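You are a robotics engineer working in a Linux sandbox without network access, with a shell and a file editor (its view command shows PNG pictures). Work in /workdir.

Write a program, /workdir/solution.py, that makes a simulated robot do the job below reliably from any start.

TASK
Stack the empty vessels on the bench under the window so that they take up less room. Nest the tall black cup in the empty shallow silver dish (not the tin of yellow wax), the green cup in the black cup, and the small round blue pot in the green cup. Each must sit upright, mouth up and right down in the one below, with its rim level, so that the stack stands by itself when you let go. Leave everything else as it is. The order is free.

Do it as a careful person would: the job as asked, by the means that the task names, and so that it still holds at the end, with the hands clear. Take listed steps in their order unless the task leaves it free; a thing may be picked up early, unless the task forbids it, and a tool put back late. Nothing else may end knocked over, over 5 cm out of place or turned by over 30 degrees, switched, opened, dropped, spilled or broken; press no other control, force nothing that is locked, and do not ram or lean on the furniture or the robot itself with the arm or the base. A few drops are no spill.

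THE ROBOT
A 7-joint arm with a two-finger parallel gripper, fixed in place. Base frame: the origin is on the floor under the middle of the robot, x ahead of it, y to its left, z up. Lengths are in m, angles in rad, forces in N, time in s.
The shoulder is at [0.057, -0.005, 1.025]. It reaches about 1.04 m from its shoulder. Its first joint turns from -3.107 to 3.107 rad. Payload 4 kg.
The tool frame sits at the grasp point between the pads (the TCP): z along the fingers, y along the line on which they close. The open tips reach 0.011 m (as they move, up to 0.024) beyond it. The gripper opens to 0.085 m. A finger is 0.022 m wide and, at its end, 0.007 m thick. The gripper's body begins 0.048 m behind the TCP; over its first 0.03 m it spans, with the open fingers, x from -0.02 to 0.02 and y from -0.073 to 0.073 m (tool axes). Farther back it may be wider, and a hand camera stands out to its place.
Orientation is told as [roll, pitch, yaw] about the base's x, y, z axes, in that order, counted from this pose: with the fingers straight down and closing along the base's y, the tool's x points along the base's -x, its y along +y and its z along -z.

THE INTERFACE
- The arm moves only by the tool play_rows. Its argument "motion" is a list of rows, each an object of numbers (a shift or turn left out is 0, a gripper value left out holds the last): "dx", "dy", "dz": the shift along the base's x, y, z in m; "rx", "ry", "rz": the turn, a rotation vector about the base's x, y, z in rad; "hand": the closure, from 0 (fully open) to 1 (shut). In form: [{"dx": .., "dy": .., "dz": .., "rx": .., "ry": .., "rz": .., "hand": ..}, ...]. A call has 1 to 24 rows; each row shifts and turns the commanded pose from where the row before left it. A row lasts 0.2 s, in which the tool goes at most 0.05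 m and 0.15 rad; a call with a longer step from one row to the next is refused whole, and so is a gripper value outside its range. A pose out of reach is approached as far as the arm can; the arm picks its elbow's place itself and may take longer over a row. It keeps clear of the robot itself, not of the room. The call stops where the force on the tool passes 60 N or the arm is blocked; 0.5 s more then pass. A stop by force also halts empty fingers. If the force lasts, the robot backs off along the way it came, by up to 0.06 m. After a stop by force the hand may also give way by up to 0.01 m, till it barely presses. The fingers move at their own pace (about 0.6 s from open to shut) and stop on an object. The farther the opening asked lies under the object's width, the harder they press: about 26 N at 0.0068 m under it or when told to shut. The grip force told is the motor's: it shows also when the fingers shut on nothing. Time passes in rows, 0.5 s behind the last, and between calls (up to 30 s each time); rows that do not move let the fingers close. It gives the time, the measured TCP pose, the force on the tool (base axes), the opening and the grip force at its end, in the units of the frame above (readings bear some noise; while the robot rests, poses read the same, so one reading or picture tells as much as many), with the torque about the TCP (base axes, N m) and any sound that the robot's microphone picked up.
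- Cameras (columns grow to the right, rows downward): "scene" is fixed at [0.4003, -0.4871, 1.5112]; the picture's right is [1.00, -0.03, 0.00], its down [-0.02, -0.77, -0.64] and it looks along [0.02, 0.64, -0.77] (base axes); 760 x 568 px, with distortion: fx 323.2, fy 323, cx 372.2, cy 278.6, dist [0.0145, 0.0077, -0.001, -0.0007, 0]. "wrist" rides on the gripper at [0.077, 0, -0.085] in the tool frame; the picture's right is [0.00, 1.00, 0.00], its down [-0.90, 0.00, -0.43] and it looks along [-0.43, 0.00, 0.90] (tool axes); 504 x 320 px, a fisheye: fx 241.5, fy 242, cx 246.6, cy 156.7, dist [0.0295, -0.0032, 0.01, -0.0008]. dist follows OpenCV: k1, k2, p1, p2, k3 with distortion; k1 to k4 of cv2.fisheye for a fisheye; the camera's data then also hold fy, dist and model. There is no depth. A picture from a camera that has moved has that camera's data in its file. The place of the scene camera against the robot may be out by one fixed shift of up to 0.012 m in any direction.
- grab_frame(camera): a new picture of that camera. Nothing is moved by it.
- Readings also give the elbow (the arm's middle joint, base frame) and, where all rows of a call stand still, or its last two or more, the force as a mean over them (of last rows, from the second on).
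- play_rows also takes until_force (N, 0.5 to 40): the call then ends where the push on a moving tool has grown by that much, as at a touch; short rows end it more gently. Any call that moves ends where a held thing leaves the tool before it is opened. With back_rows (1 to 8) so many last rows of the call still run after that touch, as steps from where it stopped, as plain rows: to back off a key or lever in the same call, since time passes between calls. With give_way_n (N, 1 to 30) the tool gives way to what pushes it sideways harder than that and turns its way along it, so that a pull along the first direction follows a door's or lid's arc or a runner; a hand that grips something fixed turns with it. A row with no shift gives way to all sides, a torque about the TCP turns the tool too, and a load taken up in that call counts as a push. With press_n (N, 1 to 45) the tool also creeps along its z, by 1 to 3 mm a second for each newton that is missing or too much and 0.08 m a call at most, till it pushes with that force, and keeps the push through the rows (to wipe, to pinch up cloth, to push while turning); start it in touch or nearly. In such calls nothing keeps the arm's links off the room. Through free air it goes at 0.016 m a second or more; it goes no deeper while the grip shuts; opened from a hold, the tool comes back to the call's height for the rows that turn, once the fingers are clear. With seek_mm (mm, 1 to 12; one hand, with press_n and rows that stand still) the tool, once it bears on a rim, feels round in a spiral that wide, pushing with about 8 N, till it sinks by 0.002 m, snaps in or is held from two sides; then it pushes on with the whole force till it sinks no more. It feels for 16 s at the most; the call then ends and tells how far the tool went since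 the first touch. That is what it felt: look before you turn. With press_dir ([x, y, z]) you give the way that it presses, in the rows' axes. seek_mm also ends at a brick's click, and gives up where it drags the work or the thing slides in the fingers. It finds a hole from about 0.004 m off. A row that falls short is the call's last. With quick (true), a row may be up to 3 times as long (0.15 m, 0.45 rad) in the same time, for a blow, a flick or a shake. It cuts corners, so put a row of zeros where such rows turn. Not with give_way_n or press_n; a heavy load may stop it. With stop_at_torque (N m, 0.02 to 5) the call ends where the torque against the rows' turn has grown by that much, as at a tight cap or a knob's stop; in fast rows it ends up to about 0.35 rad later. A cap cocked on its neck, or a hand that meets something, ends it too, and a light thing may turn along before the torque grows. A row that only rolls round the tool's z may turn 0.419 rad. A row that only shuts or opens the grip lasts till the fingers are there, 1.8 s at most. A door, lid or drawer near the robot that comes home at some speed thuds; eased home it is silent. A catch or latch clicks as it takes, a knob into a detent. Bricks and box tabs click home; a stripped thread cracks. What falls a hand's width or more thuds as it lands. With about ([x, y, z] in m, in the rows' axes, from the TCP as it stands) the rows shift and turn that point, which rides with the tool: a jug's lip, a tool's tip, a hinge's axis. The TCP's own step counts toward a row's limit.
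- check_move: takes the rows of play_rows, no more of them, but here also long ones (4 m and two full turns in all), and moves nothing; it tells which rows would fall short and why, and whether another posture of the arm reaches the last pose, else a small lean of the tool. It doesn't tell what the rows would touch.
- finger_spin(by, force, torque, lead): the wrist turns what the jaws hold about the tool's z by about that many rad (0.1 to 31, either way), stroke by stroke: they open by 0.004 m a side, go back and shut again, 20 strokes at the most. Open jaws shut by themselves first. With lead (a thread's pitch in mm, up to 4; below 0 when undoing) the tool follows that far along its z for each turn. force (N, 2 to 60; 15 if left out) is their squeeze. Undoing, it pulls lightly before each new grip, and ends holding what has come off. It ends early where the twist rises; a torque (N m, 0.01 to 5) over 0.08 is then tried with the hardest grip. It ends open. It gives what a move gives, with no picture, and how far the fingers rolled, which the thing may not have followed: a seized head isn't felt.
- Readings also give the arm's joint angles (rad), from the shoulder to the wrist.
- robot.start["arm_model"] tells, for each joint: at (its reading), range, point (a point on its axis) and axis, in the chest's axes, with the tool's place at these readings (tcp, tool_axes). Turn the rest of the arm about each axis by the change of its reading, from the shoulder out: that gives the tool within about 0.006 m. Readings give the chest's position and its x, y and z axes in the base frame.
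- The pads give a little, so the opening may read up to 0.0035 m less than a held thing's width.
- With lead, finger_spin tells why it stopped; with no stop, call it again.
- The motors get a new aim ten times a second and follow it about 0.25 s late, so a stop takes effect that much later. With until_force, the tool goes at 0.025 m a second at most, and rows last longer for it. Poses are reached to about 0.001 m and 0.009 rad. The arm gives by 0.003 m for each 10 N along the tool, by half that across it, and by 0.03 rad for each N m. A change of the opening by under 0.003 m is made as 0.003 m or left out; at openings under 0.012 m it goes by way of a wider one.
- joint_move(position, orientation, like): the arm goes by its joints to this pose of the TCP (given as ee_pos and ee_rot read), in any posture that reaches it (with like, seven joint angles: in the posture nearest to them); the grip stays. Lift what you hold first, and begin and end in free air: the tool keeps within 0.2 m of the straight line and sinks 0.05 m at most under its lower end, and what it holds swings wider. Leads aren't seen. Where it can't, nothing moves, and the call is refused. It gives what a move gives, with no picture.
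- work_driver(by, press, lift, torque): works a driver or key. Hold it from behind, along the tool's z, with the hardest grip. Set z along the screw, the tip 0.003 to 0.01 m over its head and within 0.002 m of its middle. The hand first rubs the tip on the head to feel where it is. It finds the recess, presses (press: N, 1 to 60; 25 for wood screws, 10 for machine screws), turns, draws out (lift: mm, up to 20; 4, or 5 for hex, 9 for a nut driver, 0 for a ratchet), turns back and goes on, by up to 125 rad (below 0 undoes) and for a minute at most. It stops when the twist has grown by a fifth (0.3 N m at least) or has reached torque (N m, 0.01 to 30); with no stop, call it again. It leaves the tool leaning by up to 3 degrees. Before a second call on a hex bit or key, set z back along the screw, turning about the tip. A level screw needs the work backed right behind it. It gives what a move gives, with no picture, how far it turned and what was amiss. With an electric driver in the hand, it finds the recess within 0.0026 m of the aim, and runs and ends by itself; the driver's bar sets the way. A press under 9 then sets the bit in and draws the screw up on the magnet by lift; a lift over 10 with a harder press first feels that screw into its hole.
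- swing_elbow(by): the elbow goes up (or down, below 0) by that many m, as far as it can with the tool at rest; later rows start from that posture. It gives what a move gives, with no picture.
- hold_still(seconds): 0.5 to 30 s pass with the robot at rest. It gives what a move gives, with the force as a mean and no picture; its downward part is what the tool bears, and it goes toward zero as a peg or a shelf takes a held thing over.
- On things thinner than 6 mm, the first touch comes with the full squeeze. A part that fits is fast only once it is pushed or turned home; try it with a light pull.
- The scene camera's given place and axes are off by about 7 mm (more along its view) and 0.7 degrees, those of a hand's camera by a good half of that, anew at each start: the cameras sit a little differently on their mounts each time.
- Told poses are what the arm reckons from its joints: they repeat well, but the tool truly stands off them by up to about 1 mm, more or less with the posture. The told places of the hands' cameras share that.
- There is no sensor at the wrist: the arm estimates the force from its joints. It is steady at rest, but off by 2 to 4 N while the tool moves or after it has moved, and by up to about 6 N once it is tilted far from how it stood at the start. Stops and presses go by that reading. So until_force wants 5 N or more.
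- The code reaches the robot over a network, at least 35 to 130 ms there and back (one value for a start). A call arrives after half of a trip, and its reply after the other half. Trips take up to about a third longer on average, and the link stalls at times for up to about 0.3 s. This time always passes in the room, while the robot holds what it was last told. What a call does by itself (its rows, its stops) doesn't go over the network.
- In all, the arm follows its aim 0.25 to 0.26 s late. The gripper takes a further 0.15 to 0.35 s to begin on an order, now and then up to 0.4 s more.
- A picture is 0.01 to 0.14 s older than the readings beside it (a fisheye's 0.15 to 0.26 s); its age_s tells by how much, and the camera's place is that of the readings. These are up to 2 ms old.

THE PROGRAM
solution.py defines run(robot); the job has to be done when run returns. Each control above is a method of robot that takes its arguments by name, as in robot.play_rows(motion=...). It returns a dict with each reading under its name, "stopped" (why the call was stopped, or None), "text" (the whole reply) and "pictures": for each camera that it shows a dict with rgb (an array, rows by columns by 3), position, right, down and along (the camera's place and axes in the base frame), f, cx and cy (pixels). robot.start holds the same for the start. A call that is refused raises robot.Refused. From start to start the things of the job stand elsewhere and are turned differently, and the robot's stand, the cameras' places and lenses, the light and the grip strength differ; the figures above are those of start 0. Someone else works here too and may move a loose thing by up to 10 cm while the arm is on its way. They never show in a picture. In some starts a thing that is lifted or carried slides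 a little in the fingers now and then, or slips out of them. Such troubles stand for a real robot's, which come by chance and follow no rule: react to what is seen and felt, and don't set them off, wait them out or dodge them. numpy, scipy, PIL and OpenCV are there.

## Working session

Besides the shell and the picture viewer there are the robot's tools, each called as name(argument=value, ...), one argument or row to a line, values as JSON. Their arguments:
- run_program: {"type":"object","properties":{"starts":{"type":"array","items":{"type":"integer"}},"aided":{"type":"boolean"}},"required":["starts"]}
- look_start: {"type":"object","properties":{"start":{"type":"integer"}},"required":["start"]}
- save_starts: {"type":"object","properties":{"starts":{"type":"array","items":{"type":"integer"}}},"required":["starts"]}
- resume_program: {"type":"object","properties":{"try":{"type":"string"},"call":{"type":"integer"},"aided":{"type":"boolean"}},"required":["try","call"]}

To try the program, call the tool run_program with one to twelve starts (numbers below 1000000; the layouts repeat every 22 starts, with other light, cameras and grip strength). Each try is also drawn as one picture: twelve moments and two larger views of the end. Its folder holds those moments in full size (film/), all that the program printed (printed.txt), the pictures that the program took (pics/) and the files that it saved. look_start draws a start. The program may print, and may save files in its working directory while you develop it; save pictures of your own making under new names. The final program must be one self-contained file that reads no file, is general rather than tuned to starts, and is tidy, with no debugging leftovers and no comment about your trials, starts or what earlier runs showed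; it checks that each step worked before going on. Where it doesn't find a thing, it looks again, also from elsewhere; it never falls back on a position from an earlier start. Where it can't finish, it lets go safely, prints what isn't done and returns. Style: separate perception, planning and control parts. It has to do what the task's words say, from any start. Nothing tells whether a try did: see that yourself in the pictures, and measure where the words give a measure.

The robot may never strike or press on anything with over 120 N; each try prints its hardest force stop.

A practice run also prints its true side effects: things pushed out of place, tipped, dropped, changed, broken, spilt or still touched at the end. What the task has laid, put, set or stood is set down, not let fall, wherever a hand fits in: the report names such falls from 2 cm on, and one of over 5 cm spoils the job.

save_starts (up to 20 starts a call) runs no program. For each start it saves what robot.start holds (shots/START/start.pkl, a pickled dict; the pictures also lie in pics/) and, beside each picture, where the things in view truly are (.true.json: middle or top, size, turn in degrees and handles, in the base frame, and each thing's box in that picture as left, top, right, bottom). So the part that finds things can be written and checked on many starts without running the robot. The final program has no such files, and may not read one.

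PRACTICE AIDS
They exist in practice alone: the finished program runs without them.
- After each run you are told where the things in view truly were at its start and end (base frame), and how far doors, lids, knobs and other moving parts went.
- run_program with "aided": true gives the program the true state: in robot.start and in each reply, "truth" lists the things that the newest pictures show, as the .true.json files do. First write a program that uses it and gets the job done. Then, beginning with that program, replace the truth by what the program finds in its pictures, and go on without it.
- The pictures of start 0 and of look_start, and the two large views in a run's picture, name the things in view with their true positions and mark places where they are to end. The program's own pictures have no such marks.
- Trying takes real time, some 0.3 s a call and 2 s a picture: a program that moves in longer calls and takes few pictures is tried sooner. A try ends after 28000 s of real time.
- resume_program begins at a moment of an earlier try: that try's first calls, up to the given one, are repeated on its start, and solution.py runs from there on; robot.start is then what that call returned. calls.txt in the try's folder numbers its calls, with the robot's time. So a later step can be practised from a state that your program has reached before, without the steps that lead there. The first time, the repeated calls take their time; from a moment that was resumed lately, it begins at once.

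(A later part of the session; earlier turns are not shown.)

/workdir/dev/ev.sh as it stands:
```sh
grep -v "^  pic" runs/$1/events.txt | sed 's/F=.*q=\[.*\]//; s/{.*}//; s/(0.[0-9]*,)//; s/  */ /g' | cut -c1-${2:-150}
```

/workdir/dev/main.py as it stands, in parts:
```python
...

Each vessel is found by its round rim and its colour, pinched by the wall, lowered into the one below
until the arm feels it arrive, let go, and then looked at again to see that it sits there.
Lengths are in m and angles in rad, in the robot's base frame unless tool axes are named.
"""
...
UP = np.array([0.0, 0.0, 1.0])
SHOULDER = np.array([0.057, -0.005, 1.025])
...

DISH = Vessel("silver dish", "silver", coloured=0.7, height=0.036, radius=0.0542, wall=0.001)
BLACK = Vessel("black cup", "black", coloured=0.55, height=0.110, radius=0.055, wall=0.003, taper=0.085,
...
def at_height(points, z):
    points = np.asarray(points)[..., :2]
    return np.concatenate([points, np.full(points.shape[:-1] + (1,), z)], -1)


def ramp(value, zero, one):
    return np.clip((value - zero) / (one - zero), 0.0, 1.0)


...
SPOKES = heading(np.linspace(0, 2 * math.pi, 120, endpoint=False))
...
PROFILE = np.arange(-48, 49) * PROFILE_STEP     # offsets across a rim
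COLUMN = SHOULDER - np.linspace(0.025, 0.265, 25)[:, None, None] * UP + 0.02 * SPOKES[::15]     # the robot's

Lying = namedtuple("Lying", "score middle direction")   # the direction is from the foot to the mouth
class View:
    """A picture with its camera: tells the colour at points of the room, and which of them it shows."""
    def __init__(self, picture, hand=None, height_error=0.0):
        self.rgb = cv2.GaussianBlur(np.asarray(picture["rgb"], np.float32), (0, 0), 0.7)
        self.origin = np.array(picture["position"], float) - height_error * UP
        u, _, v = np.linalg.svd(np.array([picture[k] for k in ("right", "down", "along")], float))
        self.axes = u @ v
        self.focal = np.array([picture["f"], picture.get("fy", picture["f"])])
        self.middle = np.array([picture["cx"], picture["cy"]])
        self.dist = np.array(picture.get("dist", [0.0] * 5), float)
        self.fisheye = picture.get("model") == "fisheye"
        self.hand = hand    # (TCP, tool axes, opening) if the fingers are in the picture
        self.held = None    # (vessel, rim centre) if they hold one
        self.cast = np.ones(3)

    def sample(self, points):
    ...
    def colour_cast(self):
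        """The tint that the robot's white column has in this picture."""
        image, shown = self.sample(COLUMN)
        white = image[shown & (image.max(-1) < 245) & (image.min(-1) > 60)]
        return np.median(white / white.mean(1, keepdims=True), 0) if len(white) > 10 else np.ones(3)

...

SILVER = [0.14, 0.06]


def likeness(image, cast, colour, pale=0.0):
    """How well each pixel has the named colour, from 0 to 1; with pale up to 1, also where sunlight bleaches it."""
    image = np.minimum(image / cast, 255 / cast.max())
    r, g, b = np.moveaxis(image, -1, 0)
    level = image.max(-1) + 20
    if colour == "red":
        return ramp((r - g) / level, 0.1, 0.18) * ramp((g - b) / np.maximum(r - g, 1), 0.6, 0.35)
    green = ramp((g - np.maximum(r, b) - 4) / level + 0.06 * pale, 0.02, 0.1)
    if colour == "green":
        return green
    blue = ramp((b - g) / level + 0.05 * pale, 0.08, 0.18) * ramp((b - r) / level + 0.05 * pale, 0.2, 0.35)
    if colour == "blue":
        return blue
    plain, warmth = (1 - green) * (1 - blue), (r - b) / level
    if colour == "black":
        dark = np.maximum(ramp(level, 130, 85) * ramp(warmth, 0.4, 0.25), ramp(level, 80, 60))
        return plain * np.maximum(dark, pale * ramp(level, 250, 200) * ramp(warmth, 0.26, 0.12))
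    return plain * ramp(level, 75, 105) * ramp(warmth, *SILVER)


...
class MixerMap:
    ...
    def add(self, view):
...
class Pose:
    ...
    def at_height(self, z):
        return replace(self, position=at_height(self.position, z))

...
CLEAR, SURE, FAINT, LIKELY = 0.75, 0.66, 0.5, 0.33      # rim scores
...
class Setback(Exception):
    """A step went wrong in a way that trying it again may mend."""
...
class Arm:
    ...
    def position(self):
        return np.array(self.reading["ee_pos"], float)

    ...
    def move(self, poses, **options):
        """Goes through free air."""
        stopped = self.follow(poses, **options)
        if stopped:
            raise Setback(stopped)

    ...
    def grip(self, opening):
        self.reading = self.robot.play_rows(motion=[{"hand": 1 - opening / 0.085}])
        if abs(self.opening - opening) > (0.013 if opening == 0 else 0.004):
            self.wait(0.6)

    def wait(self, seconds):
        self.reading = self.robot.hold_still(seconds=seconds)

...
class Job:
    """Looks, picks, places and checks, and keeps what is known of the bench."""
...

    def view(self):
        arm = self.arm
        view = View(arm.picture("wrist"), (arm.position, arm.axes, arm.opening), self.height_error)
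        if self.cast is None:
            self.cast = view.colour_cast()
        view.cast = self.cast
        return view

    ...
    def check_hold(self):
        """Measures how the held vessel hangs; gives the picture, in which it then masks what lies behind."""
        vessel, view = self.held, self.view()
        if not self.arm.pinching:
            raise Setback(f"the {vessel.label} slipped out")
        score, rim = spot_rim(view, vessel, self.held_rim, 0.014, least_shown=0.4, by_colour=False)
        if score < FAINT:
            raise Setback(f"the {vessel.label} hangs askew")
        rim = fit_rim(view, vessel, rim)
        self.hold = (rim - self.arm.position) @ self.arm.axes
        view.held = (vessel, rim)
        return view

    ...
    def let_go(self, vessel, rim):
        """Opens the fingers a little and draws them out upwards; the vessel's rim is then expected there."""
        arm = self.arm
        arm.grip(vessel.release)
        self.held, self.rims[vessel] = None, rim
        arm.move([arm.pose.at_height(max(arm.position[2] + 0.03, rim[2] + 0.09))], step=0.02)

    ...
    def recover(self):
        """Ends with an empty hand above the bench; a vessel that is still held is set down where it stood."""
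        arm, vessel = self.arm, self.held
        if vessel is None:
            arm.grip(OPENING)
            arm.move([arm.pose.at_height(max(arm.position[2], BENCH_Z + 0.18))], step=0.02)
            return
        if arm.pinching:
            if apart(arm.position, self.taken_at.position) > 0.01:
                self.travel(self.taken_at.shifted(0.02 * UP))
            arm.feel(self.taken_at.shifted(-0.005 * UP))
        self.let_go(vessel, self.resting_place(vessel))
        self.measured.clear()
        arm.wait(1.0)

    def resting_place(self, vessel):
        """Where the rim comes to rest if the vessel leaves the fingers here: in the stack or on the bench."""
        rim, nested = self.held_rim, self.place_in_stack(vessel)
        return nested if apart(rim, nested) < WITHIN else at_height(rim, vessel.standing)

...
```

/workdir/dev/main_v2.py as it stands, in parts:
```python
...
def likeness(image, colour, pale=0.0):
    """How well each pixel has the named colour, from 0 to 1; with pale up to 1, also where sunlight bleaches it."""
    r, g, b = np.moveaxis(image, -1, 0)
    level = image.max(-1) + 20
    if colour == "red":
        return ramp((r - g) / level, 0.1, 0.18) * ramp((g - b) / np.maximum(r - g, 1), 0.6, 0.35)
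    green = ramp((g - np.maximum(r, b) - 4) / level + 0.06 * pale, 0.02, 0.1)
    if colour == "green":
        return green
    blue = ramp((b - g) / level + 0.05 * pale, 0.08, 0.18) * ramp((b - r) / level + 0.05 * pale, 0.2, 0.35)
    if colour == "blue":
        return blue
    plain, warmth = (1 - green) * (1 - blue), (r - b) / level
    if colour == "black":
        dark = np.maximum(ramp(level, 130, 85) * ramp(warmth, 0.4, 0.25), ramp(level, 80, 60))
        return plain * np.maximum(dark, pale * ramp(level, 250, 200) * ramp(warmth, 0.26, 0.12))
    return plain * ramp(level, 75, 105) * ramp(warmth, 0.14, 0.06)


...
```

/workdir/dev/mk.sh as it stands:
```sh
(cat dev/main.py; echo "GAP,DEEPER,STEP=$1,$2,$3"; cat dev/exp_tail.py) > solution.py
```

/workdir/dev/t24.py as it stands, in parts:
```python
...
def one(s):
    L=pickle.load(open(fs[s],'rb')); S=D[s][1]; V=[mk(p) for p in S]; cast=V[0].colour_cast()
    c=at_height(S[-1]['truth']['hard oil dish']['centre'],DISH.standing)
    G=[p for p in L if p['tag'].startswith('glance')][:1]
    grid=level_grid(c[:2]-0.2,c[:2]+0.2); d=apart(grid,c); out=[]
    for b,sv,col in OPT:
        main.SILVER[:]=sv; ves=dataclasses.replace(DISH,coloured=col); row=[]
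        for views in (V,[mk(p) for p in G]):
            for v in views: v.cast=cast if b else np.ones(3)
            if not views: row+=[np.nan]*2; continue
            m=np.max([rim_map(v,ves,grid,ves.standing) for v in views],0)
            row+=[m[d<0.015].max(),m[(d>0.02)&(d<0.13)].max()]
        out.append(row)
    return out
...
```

```bash
cd /workdir && python3 - <<'E'
s=open('dev/main.py').read()
s=s.replace('ramp(warmth, *SILVER)','ramp(warmth, 0.14, 0.06)').replace('SILVER = [0.14, 0.06]\n\n\n','')
s=s.replace('"silver", coloured=0.7,','"silver", coloured=0.85,')
s=s.replace('''        if score < FAINT:
            raise Setback(f"the {target.label} is not where it was")
''','''        if score < FAINT:
            self.measured.clear()
            raise Setback(f"the {target.label} is not where it was")
''')
s=s.replace('''        self.let_go(vessel, self.resting_place(vessel))
        self.measured.clear()
''','''        self.let_go(vessel, self.resting_place(vessel))
''')
s=s.replace('''COLUMN = SHOULDER - np.linspace(0.025, 0.265, 25)[:, None, None] * UP + 0.02 * SPOKES[::15]     # the robot's
''','''COLUMN = SHOULDER - np.linspace(0.025, 0.265, 25)[:, None, None] * UP + 0.02 * SPOKES[::15]
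''')
s=s.replace('''        self.cast = np.ones(3)
''','''        self.cast = np.ones(3)  # the tint that it gives to white
''').replace('''        self.hand = hand    # (TCP''','''        self.hand = hand        # (TCP''').replace('''        self.held = None    # (vessel, rim centre)''','''        self.held = None        # (vessel, rim centre)''')
open('dev/main.py','w').write(s)
E
diff dev/main_v2.py dev/main.py; cat dev/exp6.py; cat dev/t12.py
```

```text
62c62
< DISH = Vessel("silver dish", "silver", coloured=0.7, height=0.036, radius=0.0542, wall=0.001)
---
> DISH = Vessel("silver dish", "silver", coloured=0.85, height=0.036, radius=0.0542, wall=0.001)
101a102
> COLUMN = SHOULDER - np.linspace(0.025, 0.265, 25)[:, None, None] * UP + 0.02 * SPOKES[::15]
118,119c119,121
<         self.hand = hand    # (TCP, tool axes, opening) if the fingers are in the picture
<         self.held = None    # (vessel, rim centre) if they hold one
---
>         self.hand = hand        # (TCP, tool axes, opening) if the fingers are in the picture
>         self.held = None        # (vessel, rim centre) if they hold one
>         self.cast = np.ones(3)  # the tint that it gives to white
130a133,138
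>     def colour_cast(self):
>         """The tint that the robot's white column has in this picture."""
>         image, shown = self.sample(COLUMN)
>         white = image[shown & (image.max(-1) < 245) & (image.min(-1) > 60)]
>         return np.median(white / white.mean(1, keepdims=True), 0) if len(white) > 10 else np.ones(3)
> 
166c174
< def likeness(image, colour, pale=0.0):
---
> def likeness(image, cast, colour, pale=0.0):
167a176
>     image = np.minimum(image / cast, 255 / cast.max())
211c220
<         coloured = fftconvolve(likeness(image, vessel.colour) * shown, mouth, "same")
---
>         coloured = fftconvolve(likeness(image, view.cast, vessel.colour) * shown, mouth, "same")
250c259
<             edges *= 0.1 + 0.9 * np.roll(likeness(image, vessel.colour), 5, 1)
---
>             edges *= 0.1 + 0.9 * np.roll(likeness(image, view.cast, vessel.colour), 5, 1)
312c321
<         coloured = (likeness(image, vessel.colour, pale) > 0.4) & shown
---
>         coloured = (likeness(image, view.cast, vessel.colour, pale) > 0.4) & shown
331c340
<         self.red += likeness(image, "red") * shown
---
>         self.red += likeness(image, view.cast, "red") * shown
626a636
>         self.cast = None            # that camera's tint, from its first picture
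645c655,659
<         return View(arm.picture("wrist"), (arm.position, arm.axes, arm.opening), self.height_error)
---
>         view = View(arm.picture("wrist"), (arm.position, arm.axes, arm.opening), self.height_error)
>         if self.cast is None:
>             self.cast = view.colour_cast()
>         view.cast = self.cast
>         return view
817a832
>             self.measured.clear()
911d925
<         self.measured.clear()

_settle = Job.settle
_n = []
def _maybe(self, vessel, pose, rim):
    _n.append(1)
    if len(_n) > 1: return _settle(self, vessel, pose, rim)
    self.arm.picture('wrist')
    rel = (_S.truth['plaster cup']['yaw'] - _S.truth['mixing cup']['yaw']) % (360 / 14)
    self.arm.move([pose, pose.turned(math.radians(180 / 14 - rel), rim)], step=0.003)
Job.settle = _maybe
import pickle, numpy as np, sys, glob
sys.path.insert(0,'dev')
from main import *
from multiprocessing import Pool
NM = {'mixing cup': BLACK, 'hard oil dish': DISH, 'plaster cup': GREEN, 'back box': BLUE}
def one(f):
    out=[]
    for i,p in enumerate(pickle.load(open(f,'rb'))):
        if not p['tag'].startswith('glance') or not p['truth']: continue
        v=View(p['pic'],(p['p'],Rotation.from_euler('xyz',p['rot']).as_matrix()@FINGERS_DOWN,p['gap']))
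        c=[(apart(np.array(t['centre']),p['p']),NM[n],t) for n,t in p['truth'].items() if n in NM]
        c=[x for x in c if x[0]<0.075]
        if not c: continue
        d,ves,t=max(c,key=lambda x:VESSELS.index(x[1]))
        if t['tilt']>5: continue
        rim=np.array(t['centre'])+UP*ves.height/2
        a=spot_rim(v,ves,rim,0.01)[0]; b=spot_rim(v,ves,rim,0.01,by_colour=False)[0]
        out.append((ves.colour, rim[2]>ves.standing+0.01 or any(apart(np.array(x[2]['centre']),rim)<0.02 for x in c if x[1] is not ves), a,b,f.split('/')[1],i,p['tag']))
    return out
if __name__=='__main__':
    R=sum(Pool(2).map(one,sorted(glob.glob(sys.argv[1] if len(sys.argv)>1 else 'runs/*/log.pkl'))),[])
    for col in ('silver','black','green','blue'):
        for nested in (False,True):
            r=sorted([x for x in R if x[0]==col and x[1]==nested],key=lambda x:x[2])
            if r: print(col,nested,len(r),np.round(np.percentile([x[2] for x in r],[0,5,25,50]),2),[(round(x[2],2),round(x[3],2),x[4],x[5]) for x in r[:3]])
```

```bash
cd /workdir && python3 - <<'E'
s=open('dev/t12.py').read()
s=s.replace("    out=[]\n    for i,p in enumerate(pickle.load(open(f,'rb'))):\n","""    out=[]; L=pickle.load(open(f,'rb'))
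    if len(L)<3 or 'tag' not in L[0]: return out
    G=np.array(eval(sys.argv[2])) if len(sys.argv)>2 else np.ones(3)
    for p in L: p['pic']['rgb']=np.clip(np.asarray(p['pic']['rgb'],float)*G,0,255)
    cast=View(L[1]['pic']).colour_cast()
    for i,p in enumerate(L):
""").replace("        c=[(apart","        v.cast=cast\n        c=[(apart")
open('dev/t12.py','w').write(s)
E
for g in "[1,1,1]" "[1.1,0.97,0.92]" "[0.92,1.03,1.08]"; do echo $g; python3 dev/t12.py 'runs/0[23]*/log.pkl' "$g"; done
```

```text
[1,1,1]
silver False 36 [0.82 0.83 0.88 0.9 ] [(0.82, 0.82, '027_start68', 5), (0.83, 0.83, '027_start67', 6), (0.83, 0.83, '029_start88', 7)]
black False 143 [0.37 0.83 0.89 0.91] [(0.37, 0.37, '031_start93', 8), (0.74, 0.74, '025_start49', 41), (0.75, 0.75, '026_start49', 21)]
black True 41 [0.77 0.85 0.88 0.91] [(0.77, 0.77, '027_start75', 13), (0.81, 0.81, '031_start91', 18), (0.85, 0.85, '030_start91', 14)]
green False 83 [0.32 0.81 0.87 0.9 ] [(0.32, 0.32, '027_start70', 13), (0.74, 0.74, '027_start75', 18), (0.8, 0.8, '028_start83', 15)]
green True 43 [0.83 0.85 0.93 0.94] [(0.83, 0.83, '027_start72', 15), (0.84, 0.84, '027_start75', 21), (0.85, 0.85, '029_start84', 16)]
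blue False 96 [0.79 0.86 0.87 0.88] [(0.79, 0.79, '029_start88', 19), (0.83, 0.83, '027_start66', 27), (0.85, 0.85, '028_start80', 18)]
blue True 35 [0.71 0.79 0.85 0.87] [(0.71, 0.71, '027_start72', 20), (0.75, 0.75, '030_start92', 22), (0.81, 0.81, '027_start67', 21)]
[1.1,0.97,0.92]
silver False 36 [0.81 0.83 0.87 0.9 ] [(0.81, 0.81, '027_start68', 5), (0.83, 0.83, '027_start67', 6), (0.84, 0.84, '029_start88', 7)]
black False 143 [0.38 0.83 0.89 0.91] [(0.38, 0.38, '031_start93', 8), (0.74, 0.74, '025_start49', 41), (0.75, 0.75, '026_start49', 21)]
black True 41 [0.77 0.85 0.88 0.91] [(0.77, 0.77, '027_start75', 13), (0.81, 0.81, '031_start91', 18), (0.85, 0.85, '030_start91', 14)]
green False 83 [0.32 0.82 0.88 0.9 ] [(0.32, 0.32, '027_start70', 13), (0.74, 0.74, '027_start75', 18), (0.8, 0.8, '020_start49', 32)]
green True 43 [0.84 0.85 0.93 0.94] [(0.84, 0.84, '027_start72', 15), (0.84, 0.84, '027_start75', 21), (0.85, 0.85, '029_start84', 16)]
blue False 96 [0.78 0.85 0.87 0.88] [(0.78, 0.78, '029_start88', 19), (0.83, 0.83, '027_start66', 27), (0.85, 0.85, '028_start80', 18)]
blue True 35 [0.71 0.79 0.84 0.86] [(0.71, 0.71, '027_start72', 20), (0.74, 0.74, '030_start92', 22), (0.8, 0.8, '027_start67', 21)]
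[0.92,1.03,1.08]
silver False 36 [0.79 0.83 0.87 0.9 ] [(0.79, 0.79, '027_start68', 5), (0.83, 0.83, '027_start67', 6), (0.83, 0.83, '029_start89', 6)]
black False 143 [0.37 0.83 0.89 0.91] [(0.37, 0.37, '031_start93', 8), (0.74, 0.74, '025_start49', 41), (0.75, 0.75, '026_start49', 21)]
black True 41 [0.77 0.85 0.88 0.9 ] [(0.77, 0.77, '027_start75', 13), (0.81, 0.81, '031_start91', 18), (0.85, 0.85, '030_start91', 14)]
green False 83 [0.31 0.81 0.87 0.9 ] [(0.31, 0.31, '027_start70', 13), (0.75, 0.75, '027_start75', 18), (0.79, 0.79, '028_start83', 15)]
green True 43 [0.83 0.85 0.93 0.94] [(0.83, 0.83, '027_start72', 15), (0.85, 0.85, '027_start75', 21), (0.85, 0.85, '029_start84', 16)]
blue False 96 [0.8  0.86 0.87 0.88] [(0.8, 0.8, '029_start88', 19), (0.83, 0.83, '027_start66', 27), (0.84, 0.84, '028_start80', 18)]
blue True 35 [0.72 0.8  0.85 0.87] [(0.72, 0.72, '027_start72', 20), (0.76, 0.76, '030_start92', 22), (0.82, 0.82, '027_start67', 21)]
```

```bash
cd /workdir && cat > dev/exp7.py <<'E'

_line_up = Job.line_up
_done = set()
def _slip(self, target):
    pose = _line_up(self, target)
    if self.held not in _done:
        _done.add(self.held)
        self.arm.move([pose.at_height(self.arm.position[2])])
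        self.arm.grip(0.014); self.arm.wait(0.6); self.arm.grip(0.0)
        raise Setback(f"test drop {self.held.label}")
    return pose
Job.line_up = _slip
E
cat dev/main.py dev/wrap.py dev/exp7.py > solution.py
```

```text
(no output)
```

run_program(
  starts=[99,56,57],
  aided=true,
)

```text
start 99: the program ran to its end; ended at 120 s after 92 calls; force stops 0; side effects: none; picture: runs/032_start99/film.png
truly, at the start (base frame, m): mixing cup middle [0.355, 0.257, 0.955], turned -95.0 degrees; hard oil dish middle [0.487, 0.051, 0.918], turned -109.0 degrees; plaster cup middle [0.425, -0.217, 0.945], turned 83.0 degrees; back box middle [0.363, -0.424, 0.923], turned -80.0 degrees; mixer paddle middle [0.58, 0.25, 1.172], turned to 0.0 degrees (shut 0.0, open 360.0); filler mixer head middle [0.609, 0.25, 1.394], slid to 0.0 (shut 0.0, open 0.17); filler mixer speed dial middle [0.67, 0.172, 0.98], turned to 0.0 degrees (shut 0.0, open 150.0)
truly, at the end (base frame, m): mixing cup middle [0.489, 0.047, 0.959], turned 99.0 degrees; hard oil dish middle [0.488, 0.05, 0.918], turned -109.0 degrees; plaster cup middle [0.489, 0.047, 0.969], turned 125.0 degrees; back box middle [0.484, 0.05, 0.951], turned -8.0 degrees; mixer paddle middle [0.58, 0.25, 1.172], turned to 0.0 degrees (shut 0.0, open 360.0); oil brush middle [0.59, -0.19, 0.908], turned -86.0 degrees; filler mixer speed dial middle [0.67, 0.172, 0.98], turned to 0.0 degrees (shut 0.0, open 150.0); open wax tin middle [0.75, -0.129, 0.914], turned -90.0 degrees
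truly, parts that move: mixer paddle turns from 0 (shut) to 360 (open) degrees: 0 at the start, 0 to 0 on the way, 0 at the end; filler mixer head slides from 0 (shut) to 170 (open) mm: 0 at the start, 0 to 0 on the way, 0 at the end; filler mixer speed dial turns from 0 (shut) to 150 (open) degrees: 0 at the start, 0 to 0 on the way, 0 at the end; paint shaker timer dial turns from 0 (shut) to 120 (open) degrees: 0 at the start, 0 to 0 on the way, 0 at the end; paint shaker stop button slides from 0 (shut) to 3 (open) mm: -0 at the start, -0 to -0 on the way, -0 at the end; paint shaker start button slides from 0 (shut) to 3 (open) mm: -0 at the start, -0 to -0 on the way, -0 at the end; glass cleaner spray trigger turns from 0 (shut) to 20 (open) degrees: -0 at the start, -0 to -0 on the way, -0 at the end
Trying again: the fingers missed the black cup.
Trying again: test drop black cup.
Trying again: test drop green cup.
Trying again: test drop blue pot.
Done: the black cup in the silver dish.
Done: the green cup in the black cup.
Done: the blue pot in the green cup.
t 120.2 pics 26

start 56: the program ran to its end; ended at 89 s after 75 calls; force stops 0; side effects: none; picture: runs/032_start56/film.png
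truly, at the start (base frame, m): mixing cup middle [0.306, 0.388, 0.955], turned 80.0 degrees; hard oil dish middle [0.395, 0.225, 0.918], turned 21.0 degrees; plaster cup middle [0.547, 0.13, 0.945], turned 30.0 degrees; back box middle [0.692, 0.058, 0.923], turned 147.0 degrees
truly, at the end (base frame, m): mixing cup middle [0.397, 0.224, 0.959], turned 50.0 degrees; hard oil dish middle [0.396, 0.223, 0.918], turned 23.0 degrees; plaster cup middle [0.397, 0.224, 0.969], turned 50.0 degrees; back box middle [0.398, 0.224, 0.951], turned 179.0 degrees; oil brush middle [0.587, 0.318, 0.908], turned -41.0 degrees
truly, parts that move: mixer paddle turns from 0 (shut) to 360 (open) degrees: 0 at the start, 0 to 0 on the way, 0 at the end; glass cleaner spray trigger turns from 0 (shut) to 20 (open) degrees: -0 at the start, -0 to -0 on the way, -0 at the end; filler mixer speed dial turns from 0 (shut) to 150 (open) degrees: 0 at the start, 0 to 0 on the way, 0 at the end
Trying again: test drop black cup.
Trying again: test drop green cup.
Trying again: test drop blue pot.
Done: the black cup in the silver dish.
Done: the green cup in the black cup.
Done: the blue pot in the green cup.
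t 89.2 pics 21

start 57: the program ran to its end; ended at 117 s after 93 calls; force stops 0; side effects: none; picture: runs/032_start57/film.png
truly, at the start (base frame, m): mixing cup middle [0.438, 0.232, 0.955], turned 112.0 degrees; hard oil dish middle [0.413, 0.009, 0.918], turned -22.0 degrees; plaster cup middle [0.52, -0.289, 0.945], turned 7.0 degrees; back box middle [0.525, -0.456, 0.923], turned 28.0 degrees; mixer paddle middle [0.63, 0.25, 1.172], turned to 0.0 degrees (shut 0.0, open 360.0); oil brush middle [0.64, -0.19, 0.908], turned -86.0 degrees; filler mixer head middle [0.659, 0.25, 1.394], slid to 0.0 (shut 0.0, open 0.17)
truly, at the end (base frame, m): mixing cup middle [0.411, 0.009, 0.959], turned 121.0 degrees; hard oil dish middle [0.412, 0.008, 0.918], turned -22.0 degrees; plaster cup middle [0.411, 0.009, 0.969], turned 44.0 degrees; back box middle [0.408, 0.016, 0.951], turned 53.0 degrees; oil brush middle [0.64, -0.19, 0.908], turned -86.0 degrees; mixer paddle middle [0.63, 0.25, 1.172], turned to 0.0 degrees (shut 0.0, open 360.0); filler mixer speed dial middle [0.72, 0.172, 0.98], turned to 0.0 degrees (shut 0.0, open 150.0)
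truly, parts that move: mixer paddle turns from 0 (shut) to 360 (open) degrees: 0 at the start, 0 to 0 on the way, 0 at the end; filler mixer head slides from 0 (shut) to 170 (open) mm: 0 at the start, 0 to 0 on the way, 0 at the end; filler mixer speed dial turns from 0 (shut) to 150 (open) degrees: 0 at the start, 0 to 0 on the way, 0 at the end; glass cleaner spray trigger turns from 0 (shut) to 20 (open) degrees: -0 at the start, -0 to -0 on the way, -0 at the end
Trying again: test drop black cup.
Trying again: test drop green cup.
Trying again: stopped in row 9: the held thing left the tool; the commanded pose is now the measured one.
Trying again: test drop blue pot.
Done: the black cup in the silver dish.
Done: the green cup in the black cup.
Done: the blue pot in the green cup.
t 117.2 pics 26
```

```bash
cd /workdir && sh dev/ev.sh 032_start99 190 | sed -n 12,45p
```

```text
 play_rows t=26.5 p=[0.5142, 0.004, 1.0799] r=[-0.002, -0.005, 0.469] gap=0.03 gf=0.1 
 spot_rim silver [0.4898 0.0498 0.936 ] 0.89 err=[ 2.8 -1.2 0. ] tilt=0
 fit_rim silver [0.487 0.0506 0.936 ] 0.00 () err=[ 0. -0.4 0. ] tilt=0
 spot_rim silver [0.4888 0.0504 0.936 ] 0.90 err=[ 1.8 -0.6 0. ] tilt=0
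inspect ['black'] truth silver[0.487 0.051 0.936]/0 black[0.355 0.257 1.01 ]/0 green[ 0.425 -0.217 0.99 ]/0 blue[ 0.363 -0.424 0.946]/0
 play_rows t=31.0 p=[0.3364, 0.2128, 1.1201] r=[-0.089, 0.002, 2.775] gap=0.03 gf=0.0 
 spot_rim black [0.353 0.261 1.01 ] 0.90 err=[-2. 4. 0.] tilt=0
 fit_rim black [0.3546 0.2574 1.016 ] 0.00 () err=[-0.4 0.4 6. ] tilt=0
 spot_rim black [0.3556 0.2584 1.016 ] 0.91 err=[0.6 1.4 6. ] tilt=0
pick ['black'] truth silver[0.487 0.051 0.936]/0 black[0.355 0.257 1.01 ]/0 green[ 0.425 -0.217 0.99 ]/0 blue[ 0.363 -0.424 0.946]/0
 play_rows t=32.1 p=[0.3339, 0.2032, 1.0632] r=[-0.078, -0.002, 2.761] gap=0.03 gf=0.0 
 spot_rim black [0.3536 0.2584 1.01 ] 0.91 err=[-1.4 1.4 0. ] tilt=0
 fit_rim black [0.3547 0.2571 1.0108] 0.00 () err=[-0.3 0.1 0.8] tilt=0
 spot_rim black [0.3537 0.2561 1.0108] 0.91 err=[-1.3 -0.9 0.8] tilt=0
 play_rows t=33.0 p=[0.3349, 0.206, 1.0457] r=[-0.087, 0.0, 2.761] gap=0.03 gf=0.0 
 play_rows t=34.9 p=[0.3349, 0.209, 1.0144] r=[-0.089, 0.0, 2.763] gap=0.03 gf=0.0 
 play_rows t=36.1 p=[0.3349, 0.209, 1.0145] r=[-0.089, 0.0, 2.772] gap=0.0 gf=30.8 
recover [] truth silver[0.487 0.051 0.936]/0 black[0.374 0.319 1.01 ]/0 green[ 0.425 -0.217 0.99 ]/0 blue[ 0.363 -0.424 0.946]/0
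 play_rows t=37.3 p=[0.3349, 0.209, 1.0145] r=[-0.089, 0.0, 2.772] gap=0.03 gf=0.0 
 play_rows t=38.6 p=[0.3349, 0.2097, 1.0807] r=[-0.089, 0.0, 2.772] gap=0.03 gf=0.1 
inspect ['black'] truth silver[0.487 0.051 0.936]/0 black[0.374 0.319 1.01 ]/0 green[ 0.425 -0.217 0.99 ]/0 blue[ 0.363 -0.424 0.946]/0
 play_rows t=40.3 p=[0.3147, 0.2232, 1.1201] r=[-0.087, 0.004, 2.255] gap=0.03 gf=0.2 
 spot_rim black [0.3737 0.3201 1.01 ] 0.92 err=[-0.3 1.1 0. ] tilt=0
 fit_rim black [0.3746 0.3207 1.0084] 0.00 () err=[ 0.6 1.7 -1.6] tilt=0
 spot_rim black [0.3736 0.3217 1.0084] 0.93 err=[-0.4 2.7 -1.6] tilt=0
 play_rows t=43.0 p=[0.3594, 0.3708, 1.1186] r=[0.093, -0.007, -2.836] gap=0.03 gf=0.1 
 spot_rim black [0.3756 0.3217 1.01 ] 0.89 err=[1.6 2.7 0. ] tilt=0
 fit_rim black [0.3745 0.321 1.0088] 0.00 () err=[ 0.5 2. -1.2] tilt=0
 spot_rim black [0.3735 0.32 1.0088] 0.89 err=[-0.5 1. -1.2] tilt=0
pick ['black'] truth silver[0.487 0.051 0.936]/0 black[0.374 0.319 1.01 ]/0 green[ 0.425 -0.217 0.99 ]/0 blue[ 0.363 -0.424 0.946]/0
 play_rows t=44.1 p=[0.3574, 0.3752, 1.0637] r=[0.084, 0.002, -2.849] gap=0.03 gf=0.1 
 spot_rim black [0.3715 0.32 1.01 ] 0.90 err=[-2.5 1. 0. ] tilt=0
 fit_rim black [0.3738 0.3217 1.0112] 0.00 () err=[-0.2 2.7 1.2] tilt=0
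 spot_rim black [0.3728 0.3207 1.0112] 0.90 err=[-1.2 1.7 1.2] tilt=0
```

View /workdir/runs/031_start96/film.png

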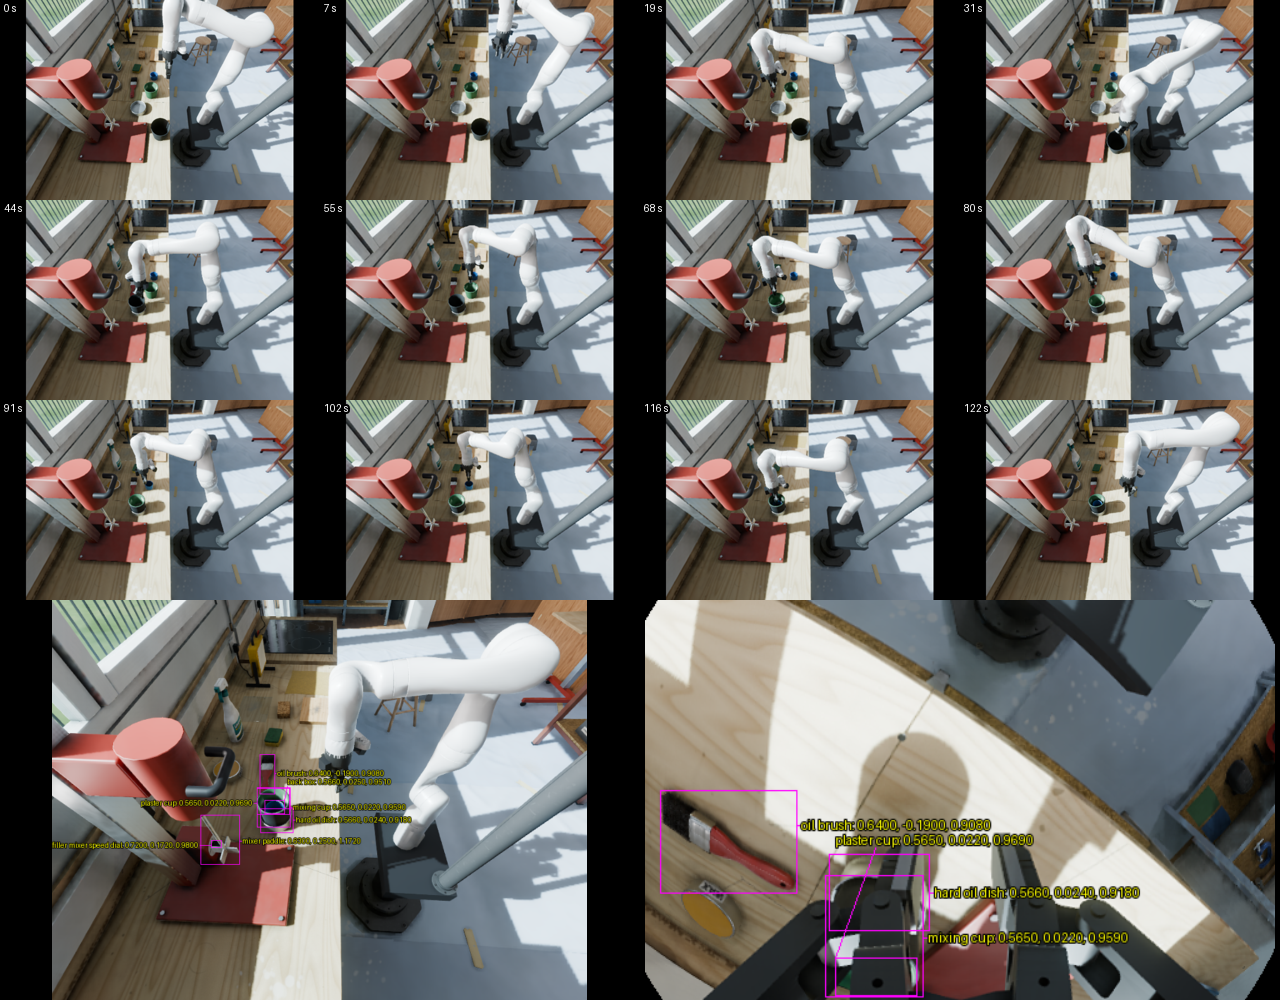

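```bash
cd /workdir && python3 - <<'E'
import pickle,glob,numpy as np
R=[]
for f in sorted(glob.glob('shots/*/start.pkl')):
    s=pickle.load(open(f,'rb')); R.append([*s['chest position'],*s['ee_pos'],*s['ee_rot'],*s['joint angles']])
R=np.array(R); np.set_printoptions(precision=3,suppress=True,linewidth=200); print(len(R)); print(R.min(0)); print(R.max(0))
print(s.keys()); print(s['arm_model'])
import ast
t=ast.parse(open('dev/main.py').read())
names=[n.id for n in ast.walk(t) if isinstance(n,ast.Name) and isinstance(n.ctx,ast.Load)]+[n.attr for n in ast.walk(t) if isinstance(n,ast.Attribute) and isinstance(n.ctx,ast.Load)]
defs=[n.name for n in ast.walk(t) if isinstance(n,(ast.FunctionDef,ast.ClassDef))]+[n.id for n in ast.walk(t) if isinstance(n,ast.Name) and isinstance(n.ctx,ast.Store)]+[a.asname or a.name for n in ast.walk(t) if isinstance(n,(ast.Import,ast.ImportFrom)) for a in n.names]+[n.attr for n in ast.walk(t) if isinstance(n,ast.Attribute) and isinstance(n.ctx,ast.Store)]+[a.arg for n in ast.walk(t) if isinstance(n,ast.arguments) for a in n.args]
print('unused',sorted(set(defs)-set(names)))
E
awk 'length>120{print FNR": "length}' dev/main.py
```

```text
40
[-0.    -0.     1.025  0.045 -0.302  1.201 -0.002 -0.004 -0.003 -1.038 -0.555 -1.492  1.025 -0.038  1.78  -2.944]
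[0.    0.    1.025 0.417 0.373 1.263 0.002 0.002 0.005 2.173 0.284 1.477 1.367 0.546 1.993 2.806]
dict_keys(['stopped', 'text', 'clock', 'ee_pos', 'ee_rot', 'wrist_force', 'torque', 'finger_gap', 'grasp_force', 'joint angles', 'elbow', 'chest position', 'chest axes', 'pictures', 'arm_model'])
{'at': [0.62832, 0.04608, -0.01518, 1.31458, 0.00087, 1.78111, 2.49861], 'range': [[-3.05433, 3.05433], [-2.19911, 2.19911], [-3.05433, 3.05433], [0.03491, 2.53073], [-3.05433, 3.05433], [-2.04204, 2.04204], [-3.05433, 3.05433]], 'point': [[0.06, 0.0, -0.1284], [0.0632, -0.0043, 0.0], [0.0747, -0.0038, 0.2102], [0.0787, 0.007, 0.4203], [0.238, 0.1344, 0.4638], [0.3208, 0.1966, 0.4859], [0.3207, 0.1968, 0.3185]], 'axis': [[0.0, 0.0, 1.0], [-0.5878, 0.809, 0.0], [-0.0372, -0.027, -0.9989], [-0.6, 0.8, 0.0007], [-0.7825, -0.5867, -0.2087], [-0.5999, 0.8001, -0.0002], [-0.0001, 0.0002, 1.0]], 'slides': [False, False, False, False, False, False, False], 'tcp': [0.3207, 0.1967, 0.1764], 'tool_axes': [[-1.0, -0.0003, -0.0001], [-0.0003, 1.0, -0.0002], [0.0001, -0.0002, -1.0]]}
unused ['_', '__init__', 'run']
```

```bash
cd /workdir && python3 - <<'E'
s=open('dev/main.py').read()
s=s.replace('''Each vessel is found by its round rim and its colour, pinched by the wall, lowered into the one below
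until the arm feels it arrive, let go, and then looked at again to see that it sits there.
Lengths''','''Each vessel is found by its round rim and its colour, pinched by the wall, carried low, lowered into the one
below until the arm feels it arrive, let go, and then looked at again to see that it sits there. A vessel that
was moved or has slipped is looked for anew, and a cup that has fallen on its side is stood up again.
Lengths''')
s=s.replace('''COLUMN = SHOULDER - np.linspace(0.025, 0.265, 25)[:, None, None] * UP + 0.02 * SPOKES[::15]
''','''COLUMN = SHOULDER - np.linspace(0.025, 0.265, 25)[:, None, None] * UP + 0.02 * SPOKES[::15]    # the robot's own
''')
s=s.replace('''    def view(self):
        arm = self.arm
        view = View''','''    def view(self):
        """A new picture from the hand's camera."""
        arm = self.arm
        view = View''')
open('dev/main.py','w').write(s)
E
awk 'length>120{print FNR": "length}' dev/main.py; cp dev/main.py solution.py; grep -n "open(\|truth\|pickle" solution.py; head -8 solution.py
```

```text
"""Nest the black cup in the silver dish, the green cup in the black cup and the blue pot in the green cup.

Each vessel is found by its round rim and its colour, pinched by the wall, carried low, lowered into the one
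below until the arm feels it arrive, let go, and then looked at again to see that it sits there. A vessel that
was moved or has slipped is looked for anew, and a cup that has fallen on its side is stood up again.
Lengths are in m and angles in rad, in the robot's base frame unless tool axes are named.
"""
import itertools
```

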